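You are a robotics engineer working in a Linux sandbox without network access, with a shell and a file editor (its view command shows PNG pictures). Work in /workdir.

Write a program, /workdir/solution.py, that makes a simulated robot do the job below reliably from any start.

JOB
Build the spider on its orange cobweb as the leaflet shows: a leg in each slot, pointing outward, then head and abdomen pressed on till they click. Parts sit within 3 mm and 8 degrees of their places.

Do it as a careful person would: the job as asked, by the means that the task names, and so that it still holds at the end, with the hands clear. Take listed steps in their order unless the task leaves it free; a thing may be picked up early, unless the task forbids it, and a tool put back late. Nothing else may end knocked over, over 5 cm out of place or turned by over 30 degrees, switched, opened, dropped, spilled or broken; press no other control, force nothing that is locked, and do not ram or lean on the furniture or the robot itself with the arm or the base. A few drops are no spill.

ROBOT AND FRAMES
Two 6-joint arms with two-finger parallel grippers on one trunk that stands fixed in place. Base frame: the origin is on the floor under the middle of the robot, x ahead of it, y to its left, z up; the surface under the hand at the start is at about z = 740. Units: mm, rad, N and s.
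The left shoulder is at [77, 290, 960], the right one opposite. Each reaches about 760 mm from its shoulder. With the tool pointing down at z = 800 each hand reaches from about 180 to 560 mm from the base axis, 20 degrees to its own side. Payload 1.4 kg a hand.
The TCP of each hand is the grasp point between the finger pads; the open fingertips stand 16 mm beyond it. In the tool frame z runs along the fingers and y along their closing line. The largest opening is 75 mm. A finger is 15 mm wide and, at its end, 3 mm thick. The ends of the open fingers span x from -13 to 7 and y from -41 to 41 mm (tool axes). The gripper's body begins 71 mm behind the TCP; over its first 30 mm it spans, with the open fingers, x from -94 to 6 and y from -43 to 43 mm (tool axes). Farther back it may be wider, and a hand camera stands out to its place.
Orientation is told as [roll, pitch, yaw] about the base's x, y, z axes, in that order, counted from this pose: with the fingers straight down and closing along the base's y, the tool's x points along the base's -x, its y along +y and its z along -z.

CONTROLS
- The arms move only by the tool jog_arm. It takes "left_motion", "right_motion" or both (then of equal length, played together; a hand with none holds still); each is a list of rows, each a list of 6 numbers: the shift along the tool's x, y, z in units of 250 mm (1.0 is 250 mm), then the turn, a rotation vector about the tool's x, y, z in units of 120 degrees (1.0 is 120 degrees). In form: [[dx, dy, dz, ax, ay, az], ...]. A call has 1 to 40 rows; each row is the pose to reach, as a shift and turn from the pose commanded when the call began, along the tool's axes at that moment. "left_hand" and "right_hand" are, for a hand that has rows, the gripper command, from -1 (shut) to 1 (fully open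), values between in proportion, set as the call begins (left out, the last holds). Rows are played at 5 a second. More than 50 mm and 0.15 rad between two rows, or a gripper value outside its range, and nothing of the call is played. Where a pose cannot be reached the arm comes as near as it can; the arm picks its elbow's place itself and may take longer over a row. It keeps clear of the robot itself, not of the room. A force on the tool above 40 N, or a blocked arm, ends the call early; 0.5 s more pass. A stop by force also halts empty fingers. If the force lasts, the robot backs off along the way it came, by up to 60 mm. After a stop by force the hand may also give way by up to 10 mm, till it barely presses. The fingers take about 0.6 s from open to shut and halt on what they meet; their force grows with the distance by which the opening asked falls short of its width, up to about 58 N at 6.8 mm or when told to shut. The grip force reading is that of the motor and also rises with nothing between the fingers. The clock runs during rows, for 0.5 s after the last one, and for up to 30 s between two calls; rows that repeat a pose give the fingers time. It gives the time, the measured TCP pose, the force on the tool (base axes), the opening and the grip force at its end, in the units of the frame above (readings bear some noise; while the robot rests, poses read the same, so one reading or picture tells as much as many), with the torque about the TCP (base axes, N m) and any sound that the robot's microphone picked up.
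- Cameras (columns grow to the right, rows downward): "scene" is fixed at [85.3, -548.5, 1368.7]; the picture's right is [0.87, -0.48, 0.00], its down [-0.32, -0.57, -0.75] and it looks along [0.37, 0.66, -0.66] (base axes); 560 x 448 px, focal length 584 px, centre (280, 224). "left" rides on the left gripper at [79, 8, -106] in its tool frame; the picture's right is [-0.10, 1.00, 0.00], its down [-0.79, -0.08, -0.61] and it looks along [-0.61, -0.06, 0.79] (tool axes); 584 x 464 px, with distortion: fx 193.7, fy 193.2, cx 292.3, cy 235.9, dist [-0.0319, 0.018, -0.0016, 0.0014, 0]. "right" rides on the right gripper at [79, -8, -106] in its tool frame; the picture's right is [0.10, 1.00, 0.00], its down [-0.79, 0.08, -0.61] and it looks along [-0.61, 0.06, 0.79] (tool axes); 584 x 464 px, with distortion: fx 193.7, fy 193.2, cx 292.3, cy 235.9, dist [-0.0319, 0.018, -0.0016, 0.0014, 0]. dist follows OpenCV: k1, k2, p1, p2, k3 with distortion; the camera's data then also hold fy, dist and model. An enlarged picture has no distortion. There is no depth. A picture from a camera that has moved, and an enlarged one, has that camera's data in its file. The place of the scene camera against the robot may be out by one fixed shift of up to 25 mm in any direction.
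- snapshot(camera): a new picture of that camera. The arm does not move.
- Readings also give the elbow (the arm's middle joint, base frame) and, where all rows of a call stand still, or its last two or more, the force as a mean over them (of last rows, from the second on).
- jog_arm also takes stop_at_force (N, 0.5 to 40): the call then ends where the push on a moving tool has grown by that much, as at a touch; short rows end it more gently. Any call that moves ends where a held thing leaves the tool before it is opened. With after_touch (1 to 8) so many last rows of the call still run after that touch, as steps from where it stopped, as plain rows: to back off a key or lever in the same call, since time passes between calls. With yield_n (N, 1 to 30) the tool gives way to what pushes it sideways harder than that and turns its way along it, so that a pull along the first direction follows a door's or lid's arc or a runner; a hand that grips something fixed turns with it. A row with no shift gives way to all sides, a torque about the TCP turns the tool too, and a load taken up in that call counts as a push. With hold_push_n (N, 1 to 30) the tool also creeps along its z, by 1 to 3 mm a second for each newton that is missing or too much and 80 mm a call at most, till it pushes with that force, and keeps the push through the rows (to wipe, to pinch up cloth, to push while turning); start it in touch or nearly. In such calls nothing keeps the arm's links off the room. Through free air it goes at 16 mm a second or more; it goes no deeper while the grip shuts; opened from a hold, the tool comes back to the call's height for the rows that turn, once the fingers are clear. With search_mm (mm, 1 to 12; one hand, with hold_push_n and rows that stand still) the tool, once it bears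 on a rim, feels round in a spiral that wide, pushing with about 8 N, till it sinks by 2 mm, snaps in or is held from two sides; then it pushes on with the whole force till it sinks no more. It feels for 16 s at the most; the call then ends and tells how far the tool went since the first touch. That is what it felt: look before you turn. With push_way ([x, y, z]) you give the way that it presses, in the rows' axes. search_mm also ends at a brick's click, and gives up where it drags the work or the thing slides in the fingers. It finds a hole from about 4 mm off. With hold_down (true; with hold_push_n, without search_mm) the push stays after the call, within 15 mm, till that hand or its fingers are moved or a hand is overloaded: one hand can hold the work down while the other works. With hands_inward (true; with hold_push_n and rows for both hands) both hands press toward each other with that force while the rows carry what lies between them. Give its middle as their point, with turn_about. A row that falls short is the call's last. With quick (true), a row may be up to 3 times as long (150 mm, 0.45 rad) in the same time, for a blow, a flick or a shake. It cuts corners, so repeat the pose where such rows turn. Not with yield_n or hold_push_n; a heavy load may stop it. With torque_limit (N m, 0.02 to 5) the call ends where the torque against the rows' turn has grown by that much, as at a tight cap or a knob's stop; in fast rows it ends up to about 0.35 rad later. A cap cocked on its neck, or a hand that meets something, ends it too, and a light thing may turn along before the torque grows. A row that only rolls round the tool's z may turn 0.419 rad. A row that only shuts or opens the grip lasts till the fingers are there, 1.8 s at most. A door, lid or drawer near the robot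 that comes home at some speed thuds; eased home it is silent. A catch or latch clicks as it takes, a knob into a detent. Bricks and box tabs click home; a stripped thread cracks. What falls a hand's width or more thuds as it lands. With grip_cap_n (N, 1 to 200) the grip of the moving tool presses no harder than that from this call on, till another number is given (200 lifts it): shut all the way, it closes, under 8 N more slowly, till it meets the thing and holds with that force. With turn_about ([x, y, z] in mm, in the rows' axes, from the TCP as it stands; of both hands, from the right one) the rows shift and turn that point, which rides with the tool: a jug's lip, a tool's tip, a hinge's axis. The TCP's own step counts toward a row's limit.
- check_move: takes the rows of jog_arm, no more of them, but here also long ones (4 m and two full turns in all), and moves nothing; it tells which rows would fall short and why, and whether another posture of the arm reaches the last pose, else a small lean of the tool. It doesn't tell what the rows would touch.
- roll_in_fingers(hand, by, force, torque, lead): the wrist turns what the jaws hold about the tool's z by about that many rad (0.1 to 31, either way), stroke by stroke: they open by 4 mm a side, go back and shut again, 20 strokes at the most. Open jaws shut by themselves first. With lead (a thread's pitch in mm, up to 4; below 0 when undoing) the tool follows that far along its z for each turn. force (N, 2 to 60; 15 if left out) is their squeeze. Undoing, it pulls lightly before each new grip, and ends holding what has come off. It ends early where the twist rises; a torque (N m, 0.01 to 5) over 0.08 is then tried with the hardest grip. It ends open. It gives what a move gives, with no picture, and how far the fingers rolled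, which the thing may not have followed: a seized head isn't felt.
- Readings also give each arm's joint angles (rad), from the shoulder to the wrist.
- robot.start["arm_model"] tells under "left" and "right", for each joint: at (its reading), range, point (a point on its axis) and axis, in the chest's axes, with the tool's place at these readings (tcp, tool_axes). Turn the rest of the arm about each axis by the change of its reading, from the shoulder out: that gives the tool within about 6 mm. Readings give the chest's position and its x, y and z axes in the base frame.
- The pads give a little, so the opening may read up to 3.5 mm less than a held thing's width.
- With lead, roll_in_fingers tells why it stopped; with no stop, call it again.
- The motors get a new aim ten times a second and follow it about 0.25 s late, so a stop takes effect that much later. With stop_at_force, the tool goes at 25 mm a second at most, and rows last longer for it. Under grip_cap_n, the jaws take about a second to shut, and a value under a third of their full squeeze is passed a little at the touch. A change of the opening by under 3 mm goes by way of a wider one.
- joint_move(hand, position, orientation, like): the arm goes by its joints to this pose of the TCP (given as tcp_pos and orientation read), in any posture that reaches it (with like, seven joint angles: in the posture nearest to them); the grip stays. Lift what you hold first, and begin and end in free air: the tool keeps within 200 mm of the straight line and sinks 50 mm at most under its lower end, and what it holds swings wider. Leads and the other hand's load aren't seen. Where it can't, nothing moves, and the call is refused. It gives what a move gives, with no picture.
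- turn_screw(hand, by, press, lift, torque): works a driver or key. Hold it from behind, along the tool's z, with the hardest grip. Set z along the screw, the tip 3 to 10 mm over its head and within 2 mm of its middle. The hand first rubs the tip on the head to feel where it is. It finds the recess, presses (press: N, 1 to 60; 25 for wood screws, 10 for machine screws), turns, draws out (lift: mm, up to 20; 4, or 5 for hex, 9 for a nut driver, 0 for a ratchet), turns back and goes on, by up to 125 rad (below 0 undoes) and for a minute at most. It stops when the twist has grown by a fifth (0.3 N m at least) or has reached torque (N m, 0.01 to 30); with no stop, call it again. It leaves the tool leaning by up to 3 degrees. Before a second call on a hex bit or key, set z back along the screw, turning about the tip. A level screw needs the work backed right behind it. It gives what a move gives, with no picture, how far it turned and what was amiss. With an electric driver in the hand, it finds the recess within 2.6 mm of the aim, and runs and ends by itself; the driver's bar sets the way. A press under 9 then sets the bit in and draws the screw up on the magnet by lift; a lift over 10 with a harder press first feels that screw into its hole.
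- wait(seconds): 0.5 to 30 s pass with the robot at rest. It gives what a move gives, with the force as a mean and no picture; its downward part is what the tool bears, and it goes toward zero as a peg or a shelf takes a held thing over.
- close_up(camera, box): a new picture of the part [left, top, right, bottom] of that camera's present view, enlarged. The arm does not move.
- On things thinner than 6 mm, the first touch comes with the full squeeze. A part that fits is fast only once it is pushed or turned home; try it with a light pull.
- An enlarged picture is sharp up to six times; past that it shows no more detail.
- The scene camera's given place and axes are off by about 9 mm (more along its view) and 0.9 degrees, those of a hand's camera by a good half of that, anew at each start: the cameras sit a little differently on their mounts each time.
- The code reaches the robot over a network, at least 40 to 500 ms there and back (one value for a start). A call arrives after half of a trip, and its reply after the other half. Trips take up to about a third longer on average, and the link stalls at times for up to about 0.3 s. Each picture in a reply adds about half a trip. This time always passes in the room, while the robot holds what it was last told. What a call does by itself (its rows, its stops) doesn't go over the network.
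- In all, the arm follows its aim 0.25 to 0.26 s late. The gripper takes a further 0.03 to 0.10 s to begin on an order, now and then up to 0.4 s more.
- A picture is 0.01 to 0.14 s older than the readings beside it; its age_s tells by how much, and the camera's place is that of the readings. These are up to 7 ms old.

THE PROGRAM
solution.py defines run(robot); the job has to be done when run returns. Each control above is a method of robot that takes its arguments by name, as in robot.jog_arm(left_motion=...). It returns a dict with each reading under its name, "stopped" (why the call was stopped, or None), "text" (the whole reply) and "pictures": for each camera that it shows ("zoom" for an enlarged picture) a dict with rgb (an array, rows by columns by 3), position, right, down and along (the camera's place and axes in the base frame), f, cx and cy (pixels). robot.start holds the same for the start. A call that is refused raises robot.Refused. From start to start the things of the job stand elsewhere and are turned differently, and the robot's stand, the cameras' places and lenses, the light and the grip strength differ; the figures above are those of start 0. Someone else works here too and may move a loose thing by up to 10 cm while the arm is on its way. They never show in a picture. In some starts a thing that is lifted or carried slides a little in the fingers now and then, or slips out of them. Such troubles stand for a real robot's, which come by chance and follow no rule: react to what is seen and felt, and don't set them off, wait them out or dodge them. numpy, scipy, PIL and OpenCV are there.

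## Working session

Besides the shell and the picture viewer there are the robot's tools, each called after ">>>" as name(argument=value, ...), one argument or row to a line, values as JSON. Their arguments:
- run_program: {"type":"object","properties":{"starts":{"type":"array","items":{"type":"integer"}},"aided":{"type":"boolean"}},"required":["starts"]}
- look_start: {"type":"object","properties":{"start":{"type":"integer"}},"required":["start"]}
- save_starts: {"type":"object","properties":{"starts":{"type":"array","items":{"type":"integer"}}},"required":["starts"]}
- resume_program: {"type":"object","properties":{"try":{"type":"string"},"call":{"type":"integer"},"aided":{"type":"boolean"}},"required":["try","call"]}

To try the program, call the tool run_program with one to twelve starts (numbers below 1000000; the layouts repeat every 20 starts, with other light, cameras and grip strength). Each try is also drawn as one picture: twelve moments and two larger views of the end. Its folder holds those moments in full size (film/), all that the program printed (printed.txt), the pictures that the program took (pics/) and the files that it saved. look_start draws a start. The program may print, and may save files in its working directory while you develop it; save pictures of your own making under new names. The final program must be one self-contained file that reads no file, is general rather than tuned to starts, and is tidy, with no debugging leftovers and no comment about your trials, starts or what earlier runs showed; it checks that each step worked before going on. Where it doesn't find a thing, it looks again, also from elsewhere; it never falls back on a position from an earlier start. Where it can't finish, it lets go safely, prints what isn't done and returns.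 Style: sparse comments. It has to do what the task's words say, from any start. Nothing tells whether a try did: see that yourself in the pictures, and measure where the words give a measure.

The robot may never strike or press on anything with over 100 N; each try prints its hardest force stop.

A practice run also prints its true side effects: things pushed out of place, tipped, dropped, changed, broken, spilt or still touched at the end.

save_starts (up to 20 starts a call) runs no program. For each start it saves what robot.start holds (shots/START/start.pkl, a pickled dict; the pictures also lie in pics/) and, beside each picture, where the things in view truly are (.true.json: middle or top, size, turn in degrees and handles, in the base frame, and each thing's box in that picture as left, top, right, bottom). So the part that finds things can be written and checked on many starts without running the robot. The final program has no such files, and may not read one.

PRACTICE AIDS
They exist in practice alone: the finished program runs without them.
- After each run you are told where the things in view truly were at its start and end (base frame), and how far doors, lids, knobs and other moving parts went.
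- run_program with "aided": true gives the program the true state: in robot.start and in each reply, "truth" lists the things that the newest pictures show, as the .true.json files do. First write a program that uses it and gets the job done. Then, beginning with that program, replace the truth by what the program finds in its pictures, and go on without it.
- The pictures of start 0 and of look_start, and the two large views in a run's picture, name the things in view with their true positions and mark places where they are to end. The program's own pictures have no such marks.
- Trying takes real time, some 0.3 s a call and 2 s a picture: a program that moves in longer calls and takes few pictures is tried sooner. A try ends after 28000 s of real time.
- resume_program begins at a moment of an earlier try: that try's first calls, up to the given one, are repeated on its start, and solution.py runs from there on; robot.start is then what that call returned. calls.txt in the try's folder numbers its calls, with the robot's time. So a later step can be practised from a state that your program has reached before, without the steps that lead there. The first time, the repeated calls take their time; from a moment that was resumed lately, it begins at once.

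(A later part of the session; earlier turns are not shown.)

```bash
cd /workdir; cat src/a_geom.py src/b_fit.py src/c_models.py
```

```text
import itertools

import cv2
import numpy as np
from scipy.ndimage import gaussian_filter1d
from scipy.optimize import linear_sum_assignment
from scipy.spatial import cKDTree
from scipy.spatial.transform import Rotation

TABLE = 740.0
HANDS = ("left", "right")
DOWN = np.diag([-1.0, 1.0, -1.0])
DEG = np.pi / 180
EX, EY, EZ = np.eye(3)


# ---------------------------------------------------------------- geometry

def rot(v):
    return cv2.Rodrigues(np.asarray(v, float))[0]


def rotvec(R):
    return Rotation.from_matrix(R[:3, :3]).as_rotvec()


def pose(p=(0, 0, 0), R=None):
    T = np.eye(4)
    T[:3, 3] = p
    if R is not None:
        T[:3, :3] = R
    return T


def flat(x, y, yaw, z=TABLE):
    return pose((x, y, z), rot(EZ * yaw))


def inv(T):
    return pose(-T[:3, :3].T @ T[:3, 3], T[:3, :3].T)


def apply(T, X):
    return np.asarray(X, float) @ T[:3, :3].T + T[:3, 3]


def twist(v):
    return pose(v[:3], rot(v[3:]))


def untwist(T):
    return np.r_[T[:3, 3], rotvec(T)]


def shifted(T, d):
    return pose(d) @ T


def heading(T):
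    return np.arctan2(T[1, 0] - T[0, 1], T[0, 0] + T[1, 1])


def tilt(T):
    return np.arccos(np.clip(T[2, 2], -1, 1))


def levelled(T, z=TABLE):
    return flat(T[0, 3], T[1, 3], heading(T), z)


def wrap(a):
    return (a + np.pi) % (2 * np.pi) - np.pi


def unit(v):
    return v / (np.linalg.norm(v, axis=-1, keepdims=True) + 1e-12)


def norm(v):
    return float(np.linalg.norm(v))


def facing(yaw, lean=0.0):
    """Tool axes with the hand camera looking along yaw and the fingers leaning that way."""
    return rot(EZ * yaw) @ rot(-EY * lean) @ DOWN


def ramp(x, a, b):
    return np.clip((x - a) / (b - a), 0, 1)


def spread(mm, deg):
    return np.r_[np.broadcast_to(mm, 3), np.broadcast_to(deg, 3) * DEG].astype(float)


# ---------------------------------------------------------------- fitting outlines to pictures

def camera_pose(pic):
    u, _, v = np.linalg.svd(np.array([pic["right"], pic["down"], pic["along"]], float).T)
    return pose(pic["position"], u @ v)


class View:
    def __init__(self, pic, gain=1.0):
        self.rgb = np.asarray(pic["rgb"], np.float32) * np.float32(gain)
        self.h, self.w = self.rgb.shape[:2]
        self.f = np.array([pic["f"], pic.get("fy", pic["f"])], float)
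        self.c = np.array([pic["cx"], pic["cy"]], float) - 0.5
        self.dist = np.array(pic["dist"], float) if pic.get("dist") is not None else None
        self.mask = None

    def project(self, X):
        X = np.asarray(X, float)
        p = X[..., :2] / np.maximum(X[..., 2:], 1.0)
        if self.dist is not None:
            k1, k2, p1, p2 = self.dist[:4]
            x, y = p[..., 0], p[..., 1]
            r2 = np.minimum(x * x + y * y, 6.0)
            g = 1 + k1 * r2 + k2 * r2 * r2
            p = np.stack([x * g + 2 * p1 * x * y + p2 * (r2 + 2 * x * x),
                          y * g + p1 * (r2 + 2 * y * y) + 2 * p2 * x * y], -1)
        return p * self.f + self.c

    def rays(self, uv):
        uv = np.asarray(uv, float)
        X = np.concatenate([(uv - self.c) / self.f, np.ones(uv.shape[:-1] + (1,))], -1)
        for _ in range(0 if self.dist is None else 8):
            X[..., :2] += (uv - self.project(X)) / self.f
        return X

    def inside(self, uv, margin=2):
        ok = (uv >= margin).all(-1) & (uv[..., 0] < self.w - 1 - margin) & (uv[..., 1] < self.h - 1 - margin)
        if self.mask is not None:
            i = np.clip(np.round(uv), 0, [self.w - 1, self.h - 1]).astype(int)
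            ok &= self.mask[i[..., 1], i[..., 0]] == 0
        return ok

    def sample(self, uv):
        m = np.asarray(uv, np.float32).reshape(len(uv), -1, 2)
        return cv2.remap(self.rgb, m, None, cv2.INTER_LINEAR).reshape(uv.shape[:-1] + (3,))


def bright(c):
    return np.maximum(np.maximum(c[..., 0], c[..., 1]), c[..., 2])


def orange(c):
    r, g, b = c[..., 0] + 3, c[..., 1], c[..., 2]
    return ramp(g / r, 0.74, 0.66) * ramp(b / r, 0.58, 0.48) * ramp(r, 45, 70) * ramp(g - b, 2, 10)


def purple(c):
    r, g, b = c[..., 0], c[..., 1] + 3, c[..., 2]
    return ramp(b / g, 1.2, 1.45) * ramp(r / g, 0.95, 1.1) * ramp(b, 25, 40)


def lime(c):
    r, g, b = c[..., 0] + 3, c[..., 1] + 3, c[..., 2]
    return ramp(g / r, 0.74, 0.82) * ramp(b / g, 0.8, 0.66) * ramp(g, 45, 65)


def wood(c):
    r, g, b = c[..., 0] + 3, c[..., 1], c[..., 2]
    return ramp(b / r, 0.72, 0.62) * ramp(r, 50, 70) * ramp(g / r, 0.5, 0.58)


def slide(P, k):
    return np.roll(P, -k, 1)


def thread_line(P, scale):
    k = int(np.clip(round(0.9 * scale + 1), 2, 7))
    a, b = slide(P, -k), slide(P, k)
    red = gaussian_filter1d(P[..., 0], 0.2 * k, axis=1)
    dip = 1 - 2 * red / (a[..., 0] + b[..., 0] + 1)
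    return dip * ramp(dip, 0.0, 0.06) * np.minimum(orange(a), orange(b)) * 2


def contrast_edge(within):
    def response(P, scale):
        d = np.linalg.norm(slide(P, -1) - slide(P, 1), axis=-1)
        a, b = slide(P, -3), slide(P, 3)
        return d / (bright(a) + bright(b) + 30) * 2 * within(a, b)
    return response


def blackness(a, b):
    return ramp(bright(a), 125, 95) * ramp(bright(b) / (bright(a) + 5), 1.1, 1.5)


def duskiness(a, b):
    inner, outer = (a[..., 2] + 2) / (a[..., 1] + 3), (b[..., 2] + 2) / (b[..., 1] + 3)
    return ramp(inner, 0.88, 1.05) * np.maximum(ramp(inner / outer, 1.04, 1.2), ramp(bright(b) / (bright(a) + 5), 1.3, 1.7))


EDGES = {
    "thread": thread_line,
    "orange": contrast_edge(lambda a, b: orange(a) * (1 - orange(b))),
    "purple": contrast_edge(lambda a, b: purple(a) * (1 - purple(b))),
    "dusky": contrast_edge(duskiness),
    "lime": contrast_edge(lambda a, b: lime(a) * (1 - lime(b))),
    "wood": contrast_edge(lambda a, b: wood(a) * ramp(bright(b), 50, 70)),
    "black": contrast_edge(blackness),
    "any": contrast_edge(lambda a, b: 1.0),
}


def marks(X, along, out, kind):
    """Outline points with their direction along the edge and a direction across it, outward."""
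    X = np.asarray(X, float).reshape(-1, 3)
    return X, np.broadcast_to(along, X.shape), np.broadcast_to(out, X.shape), kind


def segment(a, b, out, kind, gap=1.5, trim=0.5):
    a, b = np.asarray(a, float), np.asarray(b, float)
    n = norm(b - a)
    t = np.linspace(trim, n - trim, max(2, int(round(n / gap)))) / n
    return marks(a + t[:, None] * (b - a), (b - a) / n, np.asarray(out, float), kind)


def merged(groups):
    kinds = sorted({g[3] for g in groups})
    return [tuple(np.vstack([g[i] for g in groups if g[3] == k]) for i in range(3)) + (k,) for k in kinds]


def normals(view, T, X, along, out):
    uv = view.project(apply(T, X))
    t = unit(view.project(apply(T, X + 0.1 * along)) - uv)
    n = np.stack([t[:, 1], -t[:, 0]], 1)
    flip = ((view.project(apply(T, X + 0.1 * out)) - uv) * n).sum(1) < 0
    return uv, np.where(flip[:, None], -n, n)


def responses(view, T, model, reach):
    """Edge strength along the normal of every outline point that lies in the picture."""
    got = []
    for X, along, out, kind in model(inv(T)[:3, 3]):
        uv, n = normals(view, T, X, along, out)
        depth = apply(T, X)[:, 2]
        ok = view.inside(uv, 4) & (depth > 20)
        if ok.sum() < 2:
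            continue
        X, uv, n = X[ok], uv[ok], n[ok]
        s = np.arange(-reach - 8, reach + 9.0)
        line = uv[:, None] + s[None, :, None] * n[:, None]
        t = np.stack([-n[:, 1], n[:, 0]], 1)[:, None]
        P = (view.sample(line - t) + view.sample(line) + view.sample(line + t)) / 3
        R = EDGES[kind](gaussian_filter1d(P, 0.7, axis=1), view.f[0] / np.median(depth[ok]))
        got.append((X, uv, n, (np.maximum(R, 0) * view.inside(line))[:, 8:-8]))
    return [np.concatenate(g) for g in zip(*got)] if got else None


def peaks(R, reach):
    s = np.arange(-reach, reach + 1.0)
    top = (R >= slide(R, 1)) & (R > slide(R, -1))
    top[:, [0, -1]] = False
    i = np.argmax(top * np.sqrt(R) * np.exp(-0.5 * (s / (0.7 * reach)) ** 2), 1).clip(1, 2 * reach - 1)
    row = np.arange(len(R))
    a, b, c = R[row, i - 1], R[row, i], R[row, i + 1]
    d = s[i] + np.clip(0.5 * (a - c) / np.minimum(a - 2 * b + c, -1e-6), -1, 1)
    return d, ramp(b, 0.03, 0.15) * top[row, i]


def slopes(view, T, X, n):
    base = view.project(apply(T, X))
    steps = np.diag([0.01] * 3 + [1e-4] * 3)
    return np.stack([((view.project(apply(T @ twist(e), X)) - base) * n).sum(1) / e.sum() for e in steps], 1)


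class Fit:
    def __init__(self, T, hits=0.0, count=1, cov=None):
        self.T, self.hits, self.share, self.cov = T, hits, hits / max(count, 1), cov


def fit(view, model, T, sigma, prior=None, reaches=(12, 8, 5, 3, 3)):
    """Pose of model in the camera. sigma is the doubt of prior, along the model's own axes."""
    prior = T if prior is None else prior
    weight = np.linalg.inv(sigma) if np.ndim(sigma) == 2 else np.diag(sigma ** -2.0)
    for reach in reaches:
        got = responses(view, T, model, reach)
        if got is None:
            return Fit(T)
        X, uv, n, R = got
        d, w0 = peaks(R, reach)
        J, off, x = slopes(view, T, X, n), untwist(inv(prior) @ T), np.zeros(6)
        trust = min(1.0, 60.0 / len(X)) / (0.2 * reach) ** 2
        for scale in np.geomspace(reach, max(0.25 * reach, 0.7), 6):
            w = w0 / (1 + ((d - J @ x) / scale) ** 2) ** 2 * trust
            H = J.T @ (J * w[:, None]) + weight
            x = np.linalg.solve(H, J.T @ (w * d) - weight @ off)
        T = T @ twist(x)
    return Fit(T, float((w0 * (np.abs(d - J @ x) < 1.0)).sum()), len(X), np.linalg.inv(H))


def sweep(view, model, T, reach, keep=3):
    """Poses, turned about the camera, at which the outline lies best on the picture's edges."""
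    got = responses(view, T, model, int(1.5 * reach) + 2)
    if got is None:
        return [T]
    X, uv, n, R = got
    R = gaussian_filter1d(np.minimum(R, 0.25), 1.2 + reach / 25, axis=1)
    g = np.arange(-reach, reach + 1.0, max(1, reach // 20))
    shifts = np.stack(np.meshgrid(g, g), -1).reshape(-1, 2)
    pick = np.arange(len(X))[::max(1, len(X) // 300)]
    score = R[pick, np.round(shifts @ n[pick].T).astype(int) + R.shape[1] // 2].sum(1)
    middle, found = uv.mean(0), []
    for _ in range(keep):
        best = shifts[np.argmax(score)]
        score[np.linalg.norm(shifts - best, axis=1) < max(5, reach / 4)] = -1
        a, b = unit(view.rays([middle, middle + best]))
        found.append(pose(R=rot(np.cross(a, b))) @ T)
    return found


def search(view, model, T, sigma, mm, turns=(0,), keep=2, enough=2.0):
    """Like fit, from a guess that may be mm off and turned by any of turns (degrees)."""
    reach = int(np.clip(mm * view.f[0] / max(norm(T[:3, 3]), 50), 4, 90))
    best = Fit(T)
    for turn in turns:
        for S in sweep(view, model, T @ flat(0, 0, turn * DEG, 0), reach, keep):
            best = max(best, fit(view, model, S, sigma, T), key=lambda r: r.hits)
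            if best.share > enough:
                return best
    return best


# ---------------------------------------------------------------- the kit's parts (mm, origin on the table)

PLATE, DISC, NECK, PEG = 4.0, 23.75, 31.3, 40.5
POST_Y, POST = 62.0, 15.6
SLOT_R = 25.0
SLOTS = np.radians([230, 198, 166, 134, -50, -18, 14, 46])


def circle(r, z, n=48, phase=0.0):
    a = phase + 2 * np.pi * np.arange(n) / n
    return np.c_[r * np.cos(a), r * np.sin(a), np.full(n, float(z))]


def ring_marks(r, z, kind, n=48):
    u = circle(1, 0, n)
    return marks(circle(r, z, n), np.cross(EZ, u), u, kind)


def polygon(V, kind, gap, trim=1.0):
    return [segment(a, b, np.cross(b - a, EZ), kind, gap, trim) for a, b in zip(V, np.roll(V, -1, 0))]


def chosen(group, ok):
    return group[0][ok], group[1][ok], group[2][ok], group[3]


def behind_body(X, eye):
    hidden = np.zeros(len(X), bool)
    for y, r, top in ((0, 36, DISC), (0, 17.5, NECK), (0, 8, PEG), (POST_Y, 13.5, POST), (POST_Y, 8, POST + 9)):
        a = X[:, :2] - [0, y]
        d = (eye[:2] - X[:, :2]) * np.clip((top - X[:, 2]) / (eye[2] - X[:, 2]), 0, 1)[:, None]
        s = np.clip(-(a * d).sum(1) / ((d * d).sum(1) + 1e-9), 0, 1)
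        hidden |= (np.linalg.norm(a + s[:, None] * d, axis=1) < r) & (X[:, 2] < top - 1)
    return hidden


def web_threads():
    groups, sag = [], 1 - np.array([0, 0.116, 0.169, 0.169, 0.116, 0])
    for a in (15 + 30 * np.arange(12)) * DEG:
        u = np.array([np.cos(a), np.sin(a), 0])
        r = (np.arange(3, 7)[:, None] + [0.3, 0.55, 0.75]).reshape(-1, 1) * 94 / 7
        groups.append(marks(r * u + PLATE * EZ, u, np.cross(EZ, u), "thread"))
        b = a + np.arange(6) * 6 * DEG
        for r in np.arange(3, 8) * 94 / 7:
            V = np.c_[r * sag * np.cos(b), r * sag * np.sin(b), np.full(6, PLATE)]
            d = unit(np.diff(V, axis=0))
            groups.append(marks((V[1:] + V[:-1]) / 2, d, np.cross(EZ, d), "thread"))
    return merged(groups)[0]


THREADS = web_threads()
RIM = merged(polygon(circle(100, PLATE, 12, 15 * DEG), "orange", 8, 5))[0]
SLOT_RIMS = merged([g for a in SLOTS for g in polygon(
    np.array([[-5.3, -3.3, DISC], [5.3, -3.3, DISC], [5.3, 3.3, DISC], [-5.3, 3.3, DISC]]) @ rot(EZ * a).T
    + SLOT_R * rot(EZ * a)[:, 0], "any", 2.5)])[0]


def disc_edge(eye):
    g = ring_marks(34.2, DISC, "purple")
    return chosen(g, ((eye - g[0]) * g[2]).sum(1) < 0)


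def web_outline(eye):
    return [ring_marks(98.3, PLATE - 1, "orange", 90), disc_edge(eye)]


def web_model(eye):
    far = chosen(RIM, ((eye - RIM[0]) * RIM[2]).sum(1) < 0)
    return [chosen(g, ~behind_body(g[0], eye)) for g in (THREADS, far)] + [disc_edge(eye)]


def web_and_slots(eye):
    return web_model(eye) + [chosen(SLOT_RIMS, ~behind_body(SLOT_RIMS[0], eye))]



def silhouette(V, eye, kind, n):
    """Outline of the convex body with the corners V."""
    v = unit(V.mean(0) - eye)
    e = unit(np.cross(v, [0.3, 1, 0.1]))
    P = (V - eye) @ np.c_[e, np.cross(v, e)] / ((V - eye) @ v)[:, None]
    rim = cv2.convexHull((P * 1000).astype(np.float32), returnPoints=False).ravel()
    angle = np.arctan2(P[rim, 1], P[rim, 0])
    X = np.stack([np.interp(np.arange(n) * 2 * np.pi / n, angle, c, period=2 * np.pi) for c in V[rim].T], 1)
    Y = (X - eye) / ((X - eye) @ v)[:, None]
    along = unit(np.roll(Y, -1, 0) - np.roll(Y, 1, 0))
    return marks(X, along, np.cross(along, v), kind)


def box_edges(low, high, eye, kind, crease, gap):
    corner, groups = np.array([low, high], float), []
    for i, j, k in ((0, 1, 2), (1, 2, 0), (2, 0, 1)):
        for s, t in itertools.product((0, 1), repeat=2):
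            ends = corner.copy()
            ends[:, j], ends[:, k] = corner[s, j], corner[t, k]
            m, n = np.eye(3)[j] * (2 * s - 1), np.eye(3)[k] * (2 * t - 1)
            v = unit(eye - ends.mean(0))
            if (m @ v) * (n @ v) < 0:
                groups.append(segment(*ends, m + n, kind, gap, 1.0))
            elif crease and min(m @ v, n @ v) > 0.1:
                groups.append(segment(*ends, m + n, crease, gap, 1.0))
    return groups


def box_depth(X, low, high):
    return np.maximum(np.subtract(low, X), X - np.asarray(high)).max(-1)


# A leg's origin lies under its tab, level with its foot; x points outward.
TAB = (-4.84, -3.0, 8.5), (4.84, 3.0, 26.7)
HIP, KNEE, ANKLE, FOOT = np.array([[3.3, 0, 23.8], [30.2, 0, 59.4], [54.0, 0, 29.3], [61.7, 0, 2.2]])
LIMBS = ((HIP, KNEE, (3.95, 3.95), (4.25, 4.25)), (KNEE, ANKLE, (4.36, 3.08), (4.0, 4.0)),
         (ANKLE, FOOT, (3.14, 2.35), (3.94, 3.01)))
RACK = (-9.05, -77.9, 0.0), (9.05, 77.9, 18.5)
BERTHS = (-63.0, -21.0, 21.0, 63.0)
ROUNDING = 2.5


def leg_depth(X):
    d = box_depth(X, *TAB)
    for a, b, radius, half in LIMBS:
        Y = X * [1, 0, 1] - a
        t = np.clip(Y @ (b - a) / ((b - a) @ (b - a)), 0, 1)
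        u = np.linalg.norm(Y - t[..., None] * (b - a), axis=-1) - np.interp(t, (0, 1), radius)
        w = np.abs(X[..., 1]) - np.interp(t, (0, 1), half)
        d = np.minimum(d, np.hypot(np.maximum(u + ROUNDING, 0), np.maximum(w + ROUNDING, 0)) - ROUNDING)
    return d


def limb_skin(m, radius, half):
    flat_part = (np.reshape(radius, (-1, 1)) - ROUNDING) * m * [1, 0, 1] / np.sqrt(1.003 - m[:, 1:2] ** 2)
    return flat_part + (np.reshape(half, (-1, 1)) - ROUNDING) * np.tanh(m[:, 1:2] * 20) * EY + ROUNDING * m


def in_sight(group, eye, depth, start=0.0):
    X = group[0]
    line = X[:, None] + np.arange(start, 70, 2.0)[None, :, None] * unit(eye - X)[:, None]
    return chosen(group, depth(line).min(1) > -0.3)


def leg_model(eye):
    groups = box_edges(*TAB, eye, "black", None, 1.1)
    t = np.linspace(0.15, 0.85, 12)
    for a, b, radius, half in LIMBS:
        C = a + t[:, None] * (b - a)
        m = unit(np.cross(b - a, eye - C))
        for s in (m, -m):
            skin = limb_skin(s, np.interp(t, (0, 1), radius), np.interp(t, (0, 1), half))
            groups.append(marks(C + skin, unit(b - a), s, "black"))
    for c, radius, half in ((KNEE, 5.77, 4.42), (FOOT, 2.35, 3.01)):
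        v = unit(eye - c)
        e = unit(np.cross(v, EY + 0.01))
        m = circle(1, 0, 16)[:, :2] @ [e, np.cross(v, e)]
        groups.append(marks(c + limb_skin(m, radius, half), np.cross(v, m), m, "black"))
    return [in_sight(merged(groups)[0], eye, leg_depth, -70)]


def tab_model(eye):
    return [in_sight(merged(box_edges(*TAB, eye, "any", "any", 0.7))[0], eye, leg_depth, 1.0)]


def rack_model(berths):
    def model(eye):
        groups = box_edges(*RACK, eye, "wood", "wood", 3.3)
        for y in berths:
            X, along, out, kind = leg_model(eye - y * EY)[0]
            groups.append(in_sight((X + y * EY, along, out, kind), eye, lambda Y: box_depth(Y, *RACK)))
        return merged(groups)
    return model


# Head and abdomen face their -y.
QUARTER = np.linspace(0, 1.5, 16)
HEAD = np.vstack([circle(23.3, 0, 64)]
                 + [circle(23.3 * np.cos(a) ** 1.17, 12.5 + 14.5 * np.sin(a) ** 1.17, 64) for a in QUARTER])
BALL = np.vstack([circle(np.cos(a), np.sin(a), 64) for a in np.r_[-QUARTER, QUARTER]])
BELLY, BELLY_Z = np.array([25.0, 31.0, 22.46]), 19.54
ABDOMEN = BALL * BELLY + BELLY_Z * EZ


def head_eye(side, azimuth, r, z, rise, radius, height):
    turn = rot(EZ * (side * azimuth - 90) * DEG)
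    R = turn @ rot(EY * (90 - rise) * DEG)
    return (BALL[BALL[:, 2] >= 0][::3] * [radius, radius, height]) @ R.T + turn @ [r, 0, z], R[:, 2]


def belly_spot(y, half_x, half_y):
    S = circle(1, 0, 20) * [half_x, half_y, 0] + y * EY
    S[:, 2] = BELLY[2] * np.sqrt(1 - ((S / BELLY) ** 2).sum(1))
    n = unit(S.mean(0) / BELLY ** 2)
    return S + BELLY_Z * EZ + 0.45 * n, n


EYES = [head_eye(s, *size) for s in (1, -1)
        for size in ((22.3, 21.57, 16.6, 41, 5.12, 3.33), (50.6, 20.12, 18.75, 49, 2.86, 2.19))]
SPOTS = [belly_spot(*s) for s in ((-16.2, 4.35, 2.59), (-5.0, 6.97, 4.49), (8.09, 8.77, 5.78), (20.24, 5.75, 3.18))]


def head_model(eye, kind="dusky"):
    eyes = [silhouette(V, eye, "lime", 20) for V, n in EYES if n @ unit(eye - V[0]) > 0.15]
    return merged([silhouette(HEAD, eye, kind, 90)] + eyes)


def abdomen_model(eye, kind="black"):
    spots = [marks(S, np.roll(S, 1, 0) - np.roll(S, -1, 0), S - S.mean(0), "orange")
             for S, n in SPOTS if n @ unit(eye - S[0]) > 0.25]
    return merged([silhouette(ABDOMEN, eye, kind, 100)] + spots)


# One finger in the tool's axes, y counted from its inner face: the edge toward the camera and the far edge.
FINGER_NEAR = np.array([[6.8, 2.63, 15.66], [7.17, 7.52, -12.83], [7.48, 18.67, -40.0], [7.7, 28.0, -62.0]])
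FINGER_FAR = np.array([[-4.9, -0.07, 14.04], [-22.2, 0.38, -4.97], [-52.4, 2.47, -40.0], [-90.0, 4.0, -62.0]])


def both_fingers(V, width):
    return [(V + width / 2 * EY) * [1, s, 1] for s in (1, -1)]


def finger_model(width):
    groups = []
    for s, near, far in zip((1, -1), both_fingers(FINGER_NEAR, width), both_fingers(FINGER_FAR, width)):
        groups += [segment(near[i], near[i + 1], s * EY, "black", 2, 1.5) for i in (0, 1)]
        groups += [segment(far[i], far[i + 1], -s * EY, "black", 2, 1.0) for i in (0, 1)]
        tip = near[0] + np.linspace(0.4, 0.6, 9)[:, None] * [-1.64, -2.63 * s, 0.34]
        groups.append(marks(tip, EY, EZ + EX, "black"))
    groups = merged(groups)
    return lambda eye: groups


# ---------------------------------------------------------------- bulk, for keeping clear

def beads(V, gap):
    return np.vstack([np.linspace(a, b, int(norm(b - a) / gap) + 2) for a, b in zip(V[:-1], V[1:])])


def lattice(x, y, z):
    return np.array(list(itertools.product(x, y, z)), float)


def hand_bulk(width):
    edges = (FINGER_NEAR, FINGER_NEAR * [1, 0, 1], FINGER_FAR, FINGER_FAR + 3 * EY, (FINGER_NEAR + FINGER_FAR) / 2)
    fingers = both_fingers(np.vstack([beads(V, 6) for V in edges]), width)
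    body = lattice(np.linspace(-94, 6, 6), np.linspace(-50, 50, 6), (-68, -101))
    camera = lattice((35, 65, 100), (-28, 0, 28), (-88, -125))
    return np.vstack(fingers + [body, camera, circle(36, -170, 12) - 43 * EX])


LEG_SPINE = beads(np.array([[0, 0, 12], [0, 0, 22], HIP, KNEE, ANKLE, FOOT]), 4)
LEG_BULK = np.vstack([LEG_SPINE + 4.3 * d for d in (EX, -EX, EY, -EY, EZ)] + [KNEE + 5.8 * BALL[::97]])
RACK_BULK = lattice((-9, 0, 9), np.linspace(-78, 78, 32), (9, 18.5))
BULK = {
    "web": np.vstack([circle(r, PLATE, 2 * r // 3) for r in range(40, 101, 10)]
                     + [circle(34, 14), circle(34, DISC), circle(26, DISC), circle(17, NECK, 24), circle(7, PEG, 8),
                        circle(12, POST, 16) + POST_Y * EY, circle(7, POST + 9, 8) + POST_Y * EY]),
    "head": HEAD[::5],
    "abdomen": ABDOMEN[::5],
}
```

```bash
cd /workdir; cat src/d_find.py src/e_chain.py src/f_arm.py
```

```text
# ---------------------------------------------------------------- finding things anywhere in a picture

CELL = 3.0
FIELD = lattice(np.arange(90, 790, CELL), np.arange(-450, 450, CELL), (TABLE,)).reshape(234, 300, 3)


def colour_at(view, T, X, test):
    """A colour test at those model points that show in the picture."""
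    Y = apply(T, X)
    uv = view.project(Y)
    ok = view.inside(uv) & (Y[:, 2] > 20)
    return test(view.sample(uv[ok])) if ok.any() else np.zeros(0)


def scan(view, camera, template, turns=(0,), keep=3, floor=0.3):
    """Places on the table that best match template, a list of (image, model points, weight)."""
    plans, rim = {}, 34

    def plan(k, z):
        if (k, z) not in plans:
            Y = apply(inv(camera), FIELD + z * EZ)
            uv = view.project(Y).astype(np.float32)
            seen = view.inside(uv) & (Y[..., 2] > 20)
            plans[k, z] = cv2.remap(np.float32(template[k][0]), uv, None, cv2.INTER_LINEAR) * seen
        return plans[k, z]

    rows, columns = FIELD.shape[0] - 2 * rim, FIELD.shape[1] - 2 * rim
    score = np.zeros((len(turns), rows, columns), np.float32)
    for layer, turn in zip(score, turns):
        for k, (_, X, weight) in enumerate(template):
            for x, y, z in X @ rot(EZ * turn).T:
                i, j = rim + int(round(x / CELL)), rim + int(round(y / CELL))
                layer += np.float32(weight / len(X)) * plan(k, 6 * round(z / 6))[i:i + rows, j:j + columns]
    cells, found = FIELD[rim:-rim, rim:-rim], []
    while len(found) < keep and score.max() > floor:
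        t, i, j = np.unravel_index(np.argmax(score), score.shape)
        found.append(inv(camera) @ flat(*cells[i, j, :2], turns[t]))
        score[:, np.linalg.norm(cells - cells[i, j], axis=-1) < 50] = 0
    return found


def darkness(view, size):
    """How much darker each pixel is than the surroundings, for things up to size pixels wide."""
    level = cv2.GaussianBlur(bright(view.rgb), (0, 0), 0.7)
    around = cv2.morphologyEx(level, cv2.MORPH_CLOSE, np.ones((size, size), np.uint8))
    return ramp(level / (around + 1), 0.75, 0.5)


def on_table(camera, r, slack=25):
    T = camera @ r.T
    return abs(T[2, 3] - TABLE) < slack and tilt(T) < 8 * DEG


def pixels(view, T, mm):
    return [int(np.clip(r * view.f[0] / norm(T[:3, 3]), 3, 60)) for r in mm]


def settle_web(view, T, sigma):
    """Fits the outline, then the threads; the heading is right but for a multiple of 30 degrees."""
    T = fit(view, web_outline, T, sigma, reaches=pixels(view, T, (22, 14, 8, 4))).T
    turns = [T @ flat(0, 0, a * DEG, 0) for a in range(-15, 15, 3)]
    reach = min(12, *pixels(view, T, (3,)))
    S = max((fit(view, web_model, S, sigma, reaches=(reach,)) for S in turns), key=lambda r: r.hits).T
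    return fit(view, web_model, S, sigma, reaches=(reach, reach, 4, 3, 3))


def post_side(view, T):
    spot = np.vstack([circle(r, POST, 8) for r in (3, 8)]) + POST_Y * EY
    turns = [T @ flat(0, 0, k * 30 * DEG, 0) for k in range(12)]
    score = np.array([colour_at(view, S, spot, lambda c: purple(c) - 0.5 * orange(c)).sum() / len(spot)
                      - behind_body(spot - POST_Y * EY + apply(inv(T) @ S, POST_Y * EY) + 12 * EZ, inv(T)[:3, 3]).mean()
                      for S in turns])
    best, second = np.argsort(-score)[:2]
    return turns[best] if score[best] > 0.35 and score[best] > score[second] + 0.3 else None


def spot_web(view, camera):
    return scan(view, camera, [(purple(view.rgb), np.vstack([circle(8, DISC, 4), circle(28, 18, 12)]), 0.5),
                               (orange(view.rgb), np.vstack([circle(70, 0, 12), circle(86, 0, 12)]), 0.5)], floor=0.45)


def spot_racks(view, camera):
    thin, spine = darkness(view, 15), beads(np.array([HIP + 0.3 * (KNEE - HIP), KNEE, ANKLE, FOOT]), 14)
    legs = np.vstack([spine + y * EY for y in BERTHS])
    gaps = np.vstack([spine[::2] + y * EY for y in (-84, -42, 0, 42, 84)])
    bar = lattice((-3,), (-73, -42, 0, 42, 73), (18,))
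    return scan(view, camera, [(thin, legs, 0.8), (thin, gaps, -0.6), (wood(view.rgb), bar, 0.2)],
                np.arange(0, 360, 6) * DEG, keep=4, floor=0.4)


def spot_head(view, camera):
    skin, web = purple(view.rgb), orange(view.rgb) * (1 - wood(view.rgb))
    return scan(view, camera, [(skin + lime(view.rgb), circle(16, 12, 12), 0.6), (skin, circle(7, 12, 6), 0.4),
                               (skin, circle(34, 12, 16), -1.0), (web, circle(40, 12, 16), -0.4)], floor=0.4)


def spot_abdomen(view, camera):
    dark = darkness(view, 71)
    spots = orange(view.rgb) * (1 - wood(view.rgb))
    return scan(view, camera, [(dark, np.vstack([circle(9, 18, 6), circle(19, 18, 12)]), 1.0),
                               (spots, lattice((-6, 0, 6), (-6, 0, 6), (42,)), 0.4),
                               (dark, circle(46, 18, 16), -0.7)], keep=4, floor=0.4)


def face_points(name, eye):
    if name == "head":
        return [V[::9] * 0.5 + V.mean(0) * 0.5 + n for V, n in EYES if n @ unit(eye - V[0]) > 0.1], lime
    return [S * 0.7 + S.mean(0) * 0.3 for S, n in SPOTS if n @ unit(eye - S[0]) > 0.2], orange


MODELS = {"head": head_model, "abdomen": abdomen_model}


def settle_part(view, name, T, sigma, mm=14):
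    """Fits head or abdomen, whichever way it faces."""
    model = MODELS[name]
    rim = lambda eye: [g for g in model(eye) if g[3] in ("dusky", "black")]
    S = search(view, rim, T, sigma, mm).T
    S = fit(view, rim, S, sigma, T, pixels(view, T, (6, 3, 1))).T
    turns = [S @ flat(0, 0, a * DEG, 0) for a in range(0, 360, 6)]
    score = []
    for S in turns:
        patches, test = face_points(name, inv(S)[:3, 3])
        score.append(sum((colour_at(view, S, X, test) - 0.4).sum() / len(X) for X in patches))
    score = np.array(score)
    tops = [k for k in np.argsort(-score) if score[k] >= max(score[k - 1], score[(k + 1) % len(turns)])][:3]
    fits = [fit(view, model, turns[k], sigma, reaches=pixels(view, T, (5, 4, 2, 1, 0, 0))) for k in {0, *tops}]
    return max(fits, key=lambda r: r.hits)


# ---------------------------------------------------------------- kinematics

class Chain:
    """Closed form of one arm: swing, shoulder, elbow, wrist, side and roll."""

    def __init__(self, model, chest):
        point = np.array(model["point"], float) + chest
        axis = unit(np.array(model["axis"][6], float))
        hub = point[6] + axis * ((point[5] - point[6]) @ axis)
        upper, fore = point[3] - point[1], point[4] - point[3]
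        self.base = np.r_[point[0, :2], point[1, 2]]
        self.offset = norm(point[1] - self.base)
        self.upper, self.fore, self.link = norm(upper), norm(fore), norm(hub - point[4])
        self.hub = np.array(model["tool_axes"], float) @ (hub - np.array(model["tcp"]) - chest)
        crook = model["at"][3] - np.arccos(unit(upper) @ unit(fore))
        span = np.array(model["range"], float)
        self.range = np.array([(-2.0, 2.0), span[1], (-1.0, span[3, 1] - crook), span[4] + crook,
                               span[5] - np.pi / 2, span[6]])

    def tool(self, q):
        T = pose(self.base, rot(EZ * q[0])) @ pose(self.offset * EX, rot(EY * q[1]))
        T = T @ pose(self.upper * EZ, rot(EY * q[2])) @ pose(self.fore * EZ, rot(EY * q[3]))
        return T @ pose(self.link * EZ, rot(EX * q[4]) @ rot(EZ * q[5])) @ pose(-self.hub)

    def solve(self, T):
        """Joint angles for any number of poses, and the room left to a limit (rad, or 100 mm of reach)."""
        hub = T[..., :3, 3] + T[..., :3, :3] @ self.hub - self.base
        swing = np.arctan2(hub[..., 1], hub[..., 0])
        c, s = np.cos(swing)[..., None], np.sin(swing)[..., None]
        out, across = c * T[..., 0, :3] + s * T[..., 1, :3], c * T[..., 1, :3] - s * T[..., 0, :3]
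        pitch = np.arctan2(out[..., 2], T[..., 2, 2]) % (2 * np.pi)
        r = np.hypot(hub[..., 0], hub[..., 1]) - self.offset - self.link * np.sin(pitch)
        z = hub[..., 2] - self.link * np.cos(pitch)
        far = np.hypot(r, z)
        elbow = np.arccos(np.clip((far ** 2 - self.upper ** 2 - self.fore ** 2) / (2 * self.upper * self.fore), -1, 1))
        shoulder = np.arctan2(r, z) - np.arctan2(self.fore * np.sin(elbow), self.upper + self.fore * np.cos(elbow))
        q = np.stack([swing, shoulder, elbow, pitch - shoulder - elbow, -np.arcsin(np.clip(across[..., 2], -1, 1)),
                      np.arctan2(across[..., 0], across[..., 1])], -1)
        return q, (self.upper + self.fore - far) / 100

    def room(self, T, slack=0.0):
        q, reach = self.solve(T)
        q = q - slack
        return np.minimum(np.minimum(q - self.range[:, 0], self.range[:, 1] - q).min(-1), reach)

    def offset_by(self, T, dq):
        q = self.solve(T)[0]
        return self.tool(q + dq) @ inv(self.tool(q)) @ T


# ---------------------------------------------------------------- one arm with its camera

ROW = np.r_[np.full(3, 250.0), np.full(3, 120 * DEG)]
CRUISE = TABLE + 140


class Trouble(Exception):
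    pass


class Link:
    """The robot, with its latest readings."""

    def __init__(self, robot):
        self.robot, self.readings = robot, dict(robot.start)

    def call(self, control, **arguments):
        reply = getattr(self.robot, control)(**arguments)
        self.readings.update(reply)
        return reply


class Arm:
    def __init__(self, link, name):
        start = link.readings
        self.link, self.name, self.side = link, name, 1 if name == "left" else -1
        self.chain = Chain(start["arm_model"][name], np.array(start["chest position"], float))
        self.offsets, self.gain, self.calibrated = np.zeros(6), np.ones(3), False
        self.lens = View(start["pictures"][name])
        self.mount = inv(self.read) @ camera_pose(start["pictures"][name])
        self.command, self.doubt = self.read, 0.25

    def reading(self, key):
        return np.array(self.link.readings[f"{self.name}_{key}"], float)

    @property
    def read(self):
        return pose(self.reading("tcp_pos"), Rotation.from_euler("xyz", self.reading("orientation")).as_matrix() @ DOWN)

    @property
    def tool(self):
        return self.chain.offset_by(self.read, self.offsets)

    @property
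    def aim(self):
        return self.chain.offset_by(self.command, self.offsets)

    @property
    def camera(self):
        return self.tool @ self.mount

    @property
    def width(self):
        return float(self.reading("width"))

    @property
    def load(self):
        return max(0.0, float(self.reading("contact_force")[2]))

    def room(self, T):
        return self.chain.room(T, self.offsets)

    def eased(self, T, room=0.1):
        """T, tipped as little as needed to be within easy reach."""
        axis = rot(EZ * self.chain.solve(T)[0][0])[:, 1]
        tips = [pose(T[:3, 3], rot(axis * a * DEG) @ T[:3, :3]) for a in sorted(range(-40, 41, 2), key=abs)]
        return tips[int(np.argmax(np.minimum(self.room(np.array(tips)), room)))]

    def line(self, A, B, step):
        """Poses from A to B: straight, but drawn in where that would overstretch the arm."""
        (a, b), ends = self.chain.solve(np.array([A, B]))
        n = int(max(1, np.ceil(norm(B[:3, 3] - A[:3, 3]) / step), np.ceil(np.abs(b - a)[[0, 4, 5]].sum() / 0.11),
                    np.ceil(abs((b - a)[1:4].sum()) / 0.06)))
        path = []
        for t in np.arange(1, n + 1) / n:
            T = pose(A[:3, 3] + t * (B[:3, 3] - A[:3, 3]), self.chain.tool(a + t * (b - a))[:3, :3])
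            q, reach = self.chain.solve(T)
            lack = min(0.12, ends[0] + t * (ends[1] - ends[0])) - reach
            path.append(shifted(T, -105 * max(0.0, lack) * rot(EZ * q[0])[:, 0]))
        return path

    def play(self, poses, opening=None, **options):
        poses = [self.chain.offset_by(T, -self.offsets) for T in poses]
        options[self.name + "_motion"] = [(untwist(inv(self.command) @ T) / ROW).tolist() for T in poses]
        if opening is not None:
            options[self.name + "_hand"] = float(np.clip(opening / 37.5 - 1, -1, 1))
        reply = self.link.call("jog_arm", **options)
        lag = untwist(inv(poses[-1]) @ self.read)
        # The commanded pose is not reported, so it is kept track of here.
        if "push_way" in options and not reply["stopped"]:
            way = np.array(options["push_way"])
            self.command, self.doubt = poses[-1] @ pose(way * (lag[:3] @ way + 2 + 0.42 * self.load)), 0.5
        elif reply["stopped"] or norm(lag / spread(7, 2.5)) > 1:
            self.command, self.doubt = self.read, 0.5
        else:
            self.command, self.doubt = poses[-1] @ twist(self.doubt * lag), max(0.25, 0.75 * self.doubt)
        if reply["stopped"]:
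            raise Trouble(f"the {self.name} arm was stopped: {reply['stopped']}")
        return reply

    def move(self, *goals, step=25.0, opening=None):
        """Goes through the goals in free air."""
        path = [self.aim]
        for T in goals:
            path += self.line(path[-1], T, step)
        for k in range(1, len(path), 39):
            piece = path[k:k + 39]
            if norm(untwist(inv(self.aim) @ piece[0]) / spread(48, 8.4)) > 1.3:
                raise Trouble(f"the {self.name} arm fell short")
            self.play(piece + piece[-1:], opening)
            opening = None

    def press(self, force, rows):
        """Sinks till it bears on something with that force; tells whether a catch was heard to take."""
        reply = self.play([self.aim] * rows, hold_push_n=force, push_way=(self.aim[:3, :3].T @ -EZ).tolist())
        return any(word in str(reply.get("heard")) for word in ("snap", "click"))

    def let_go(self, opening):
        """Stops pressing, then opens."""
        self.play([shifted(self.tool, 0.25 * self.load * EZ)] * 2)
        self.grip(opening)

    def rise(self, mm):
        self.move(shifted(self.aim, min(mm, 25) * EZ), self.eased(shifted(self.aim, mm * EZ), 0.06), step=8)

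    def overhead(self, T):
        return self.eased(shifted(T, EZ * max(0.0, CRUISE - T[2, 3])))

    def travel(self, T, opening=None):
        """Up and across to above T."""
        if opening is not None and abs(opening - self.width) < 1:
            opening = None
        self.move(self.overhead(self.aim), self.overhead(T), opening=opening)

    def lower(self, *goals, step=10.0):
        self.move(*goals, step=step)
        if self.load > 12 and self.tool[2, 3] > goals[-1][2, 3] + 4:
            raise Trouble(f"the {self.name} hand met something on its way down")

    def hover(self, T, height):
        self.lower(self.eased(shifted(T, height * EZ)), step=12)

    def park(self):
        T = pose((250, 390 * self.side, 960), facing(0))
        if norm(self.tool[:3, 3] - T[:3, 3]) > 60:
            self.move(self.overhead(self.aim), self.eased(T), step=35)

    def grip(self, opening):
        self.play([self.aim] * 4, opening)

    def picture(self, at=None, radius=0.0, masked=True):
        """The whole view, or an enlargement round the point at."""
        if at is None:
            pic = self.link.call("snapshot", camera=self.name)["pictures"][self.name]
        else:
            p = apply(inv(self.camera), at)
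            size = np.array([self.lens.w, self.lens.h])
            half = size / 2 * np.clip(2 * radius * self.lens.f[0] * norm(p) / max(p[2], 20) ** 2 / size[1], 1 / 6, 0.9)
            middle = np.clip(self.lens.project(p), half + 1, size - half - 1)
            box = [int(round(v)) for v in np.r_[middle - half, middle + half]]
            pic = self.link.call("close_up", camera=self.name, box=box)["pictures"]["zoom"]
        view = View(pic, self.gain)
        if masked:
            view.mask = self.own_shape(view)
        return view

    def own_shape(self, view):
        mask = np.zeros((view.h, view.w), np.uint8)
        finger = np.stack([FINGER_NEAR, FINGER_NEAR * [1, 0, 1], FINGER_FAR], 1)
        pieces = [V for i in range(3) for V in both_fingers(finger[i:i + 2].reshape(-1, 3), self.width + 0.6)]
        for V in pieces + [lattice((-94, 8), (-58, 58), (-60, -104)), lattice((-80, -8), (-34, 34), (-100, -135))]:
            uv = np.clip(view.project(apply(inv(self.mount), V)), -3000, 3000)
            cv2.fillConvexPoly(mask, cv2.convexHull(np.round(uv).astype(np.int32)), 1)
        return cv2.dilate(mask, np.ones((5, 5), np.uint8))

    def calibrate(self):
        """Finds where the camera really sits from the outline of the open fingers."""
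        view = self.picture(apply(self.tool, (7, 0, -4)), 47, masked=False)
        model, T, way = finger_model(self.width), inv(self.mount), unit(self.mount[:3, 3])
        guesses = [search(view, model, T @ pose(d * way), spread(8, 0.4), 16, keep=3).T for d in (-12, -6, 0, 6, 12)]
        r = max((fit(view, model, S, spread(6, 0.4), T) for S in guesses), key=lambda r: r.hits)
        if r.share > 0.55:
            self.mount, self.calibrated = inv(r.T), True


class Chart:
    """Where things stand. Sightings of the web and the racks also teach the arms their joint offsets."""

    MARKS = ("web", "rack0", "rack1")

    def __init__(self, arms):
        self.arms, self.things = arms, {}
        self.cov = np.diag(np.r_[np.tile(np.array([0.8, 1.5, 2, 2.5, 2, 3]) * DEG, 2), np.ones(9)] ** 2)

    def index(self, name):
        return 12 + 3 * self.MARKS.index(name) + np.arange(3)

    def put(self, name, T):
        self.things[name] = levelled(T)
        if name in self.MARKS:
            self.loosen(name, 60, 20)

    def loosen(self, name, mm, deg):
        k = self.index(name)
        self.cov[k, k] += spread(mm, deg)[[0, 1, 5]] ** 2

    def sighted(self, arm, name, r):
        seen = arm.camera @ r.T
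        if name not in self.things:
            self.put(name, seen)

        def gap(A, B):
            return np.r_[A[:3, 3] - B[:3, 3], rotvec(A[:3, :3] @ B[:3, :3].T)]

        joints = 6 * self.arms.index(arm) + np.arange(6)
        self.cov[joints, joints] += (0.12 * DEG) ** 2
        H = np.zeros((6, len(self.cov)))
        for k, dq in zip(joints, np.eye(6) * 1e-4):
            H[:, k] = gap(seen, arm.chain.offset_by(arm.read, arm.offsets + dq) @ arm.mount @ r.T) / 1e-4
        H[[0, 1, 5], self.index(name)] = 1
        turn, lever = np.kron(np.eye(2), seen[:3, :3]), np.eye(6)
        lever[:3, 3:] = np.cross(np.eye(3), seen[:3, 3] - arm.tool[:3, 3]).T
        noise = turn @ r.cov @ turn.T + lever @ np.diag(spread(1.2, 0.3) ** 2) @ lever.T
        surprise = gap(seen, self.things[name])
        if name == "web" and surprise @ np.linalg.solve(H @ self.cov @ H.T + noise, surprise) > 30:
            self.loosen(name, 30, 10)
        K = self.cov @ H.T @ np.linalg.inv(H @ self.cov @ H.T + noise)
        x = K @ surprise
        self.cov = self.cov - K @ H @ self.cov
        for k, a in enumerate(self.arms):
            a.offsets = a.offsets + x[6 * k:6 * k + 6]
        for mark in set(self.MARKS) & set(self.things):
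            T, d = self.things[mark], x[self.index(mark)]
            self.things[mark] = flat(T[0, 3] + d[0], T[1, 3] + d[1], heading(T) + d[2])
```

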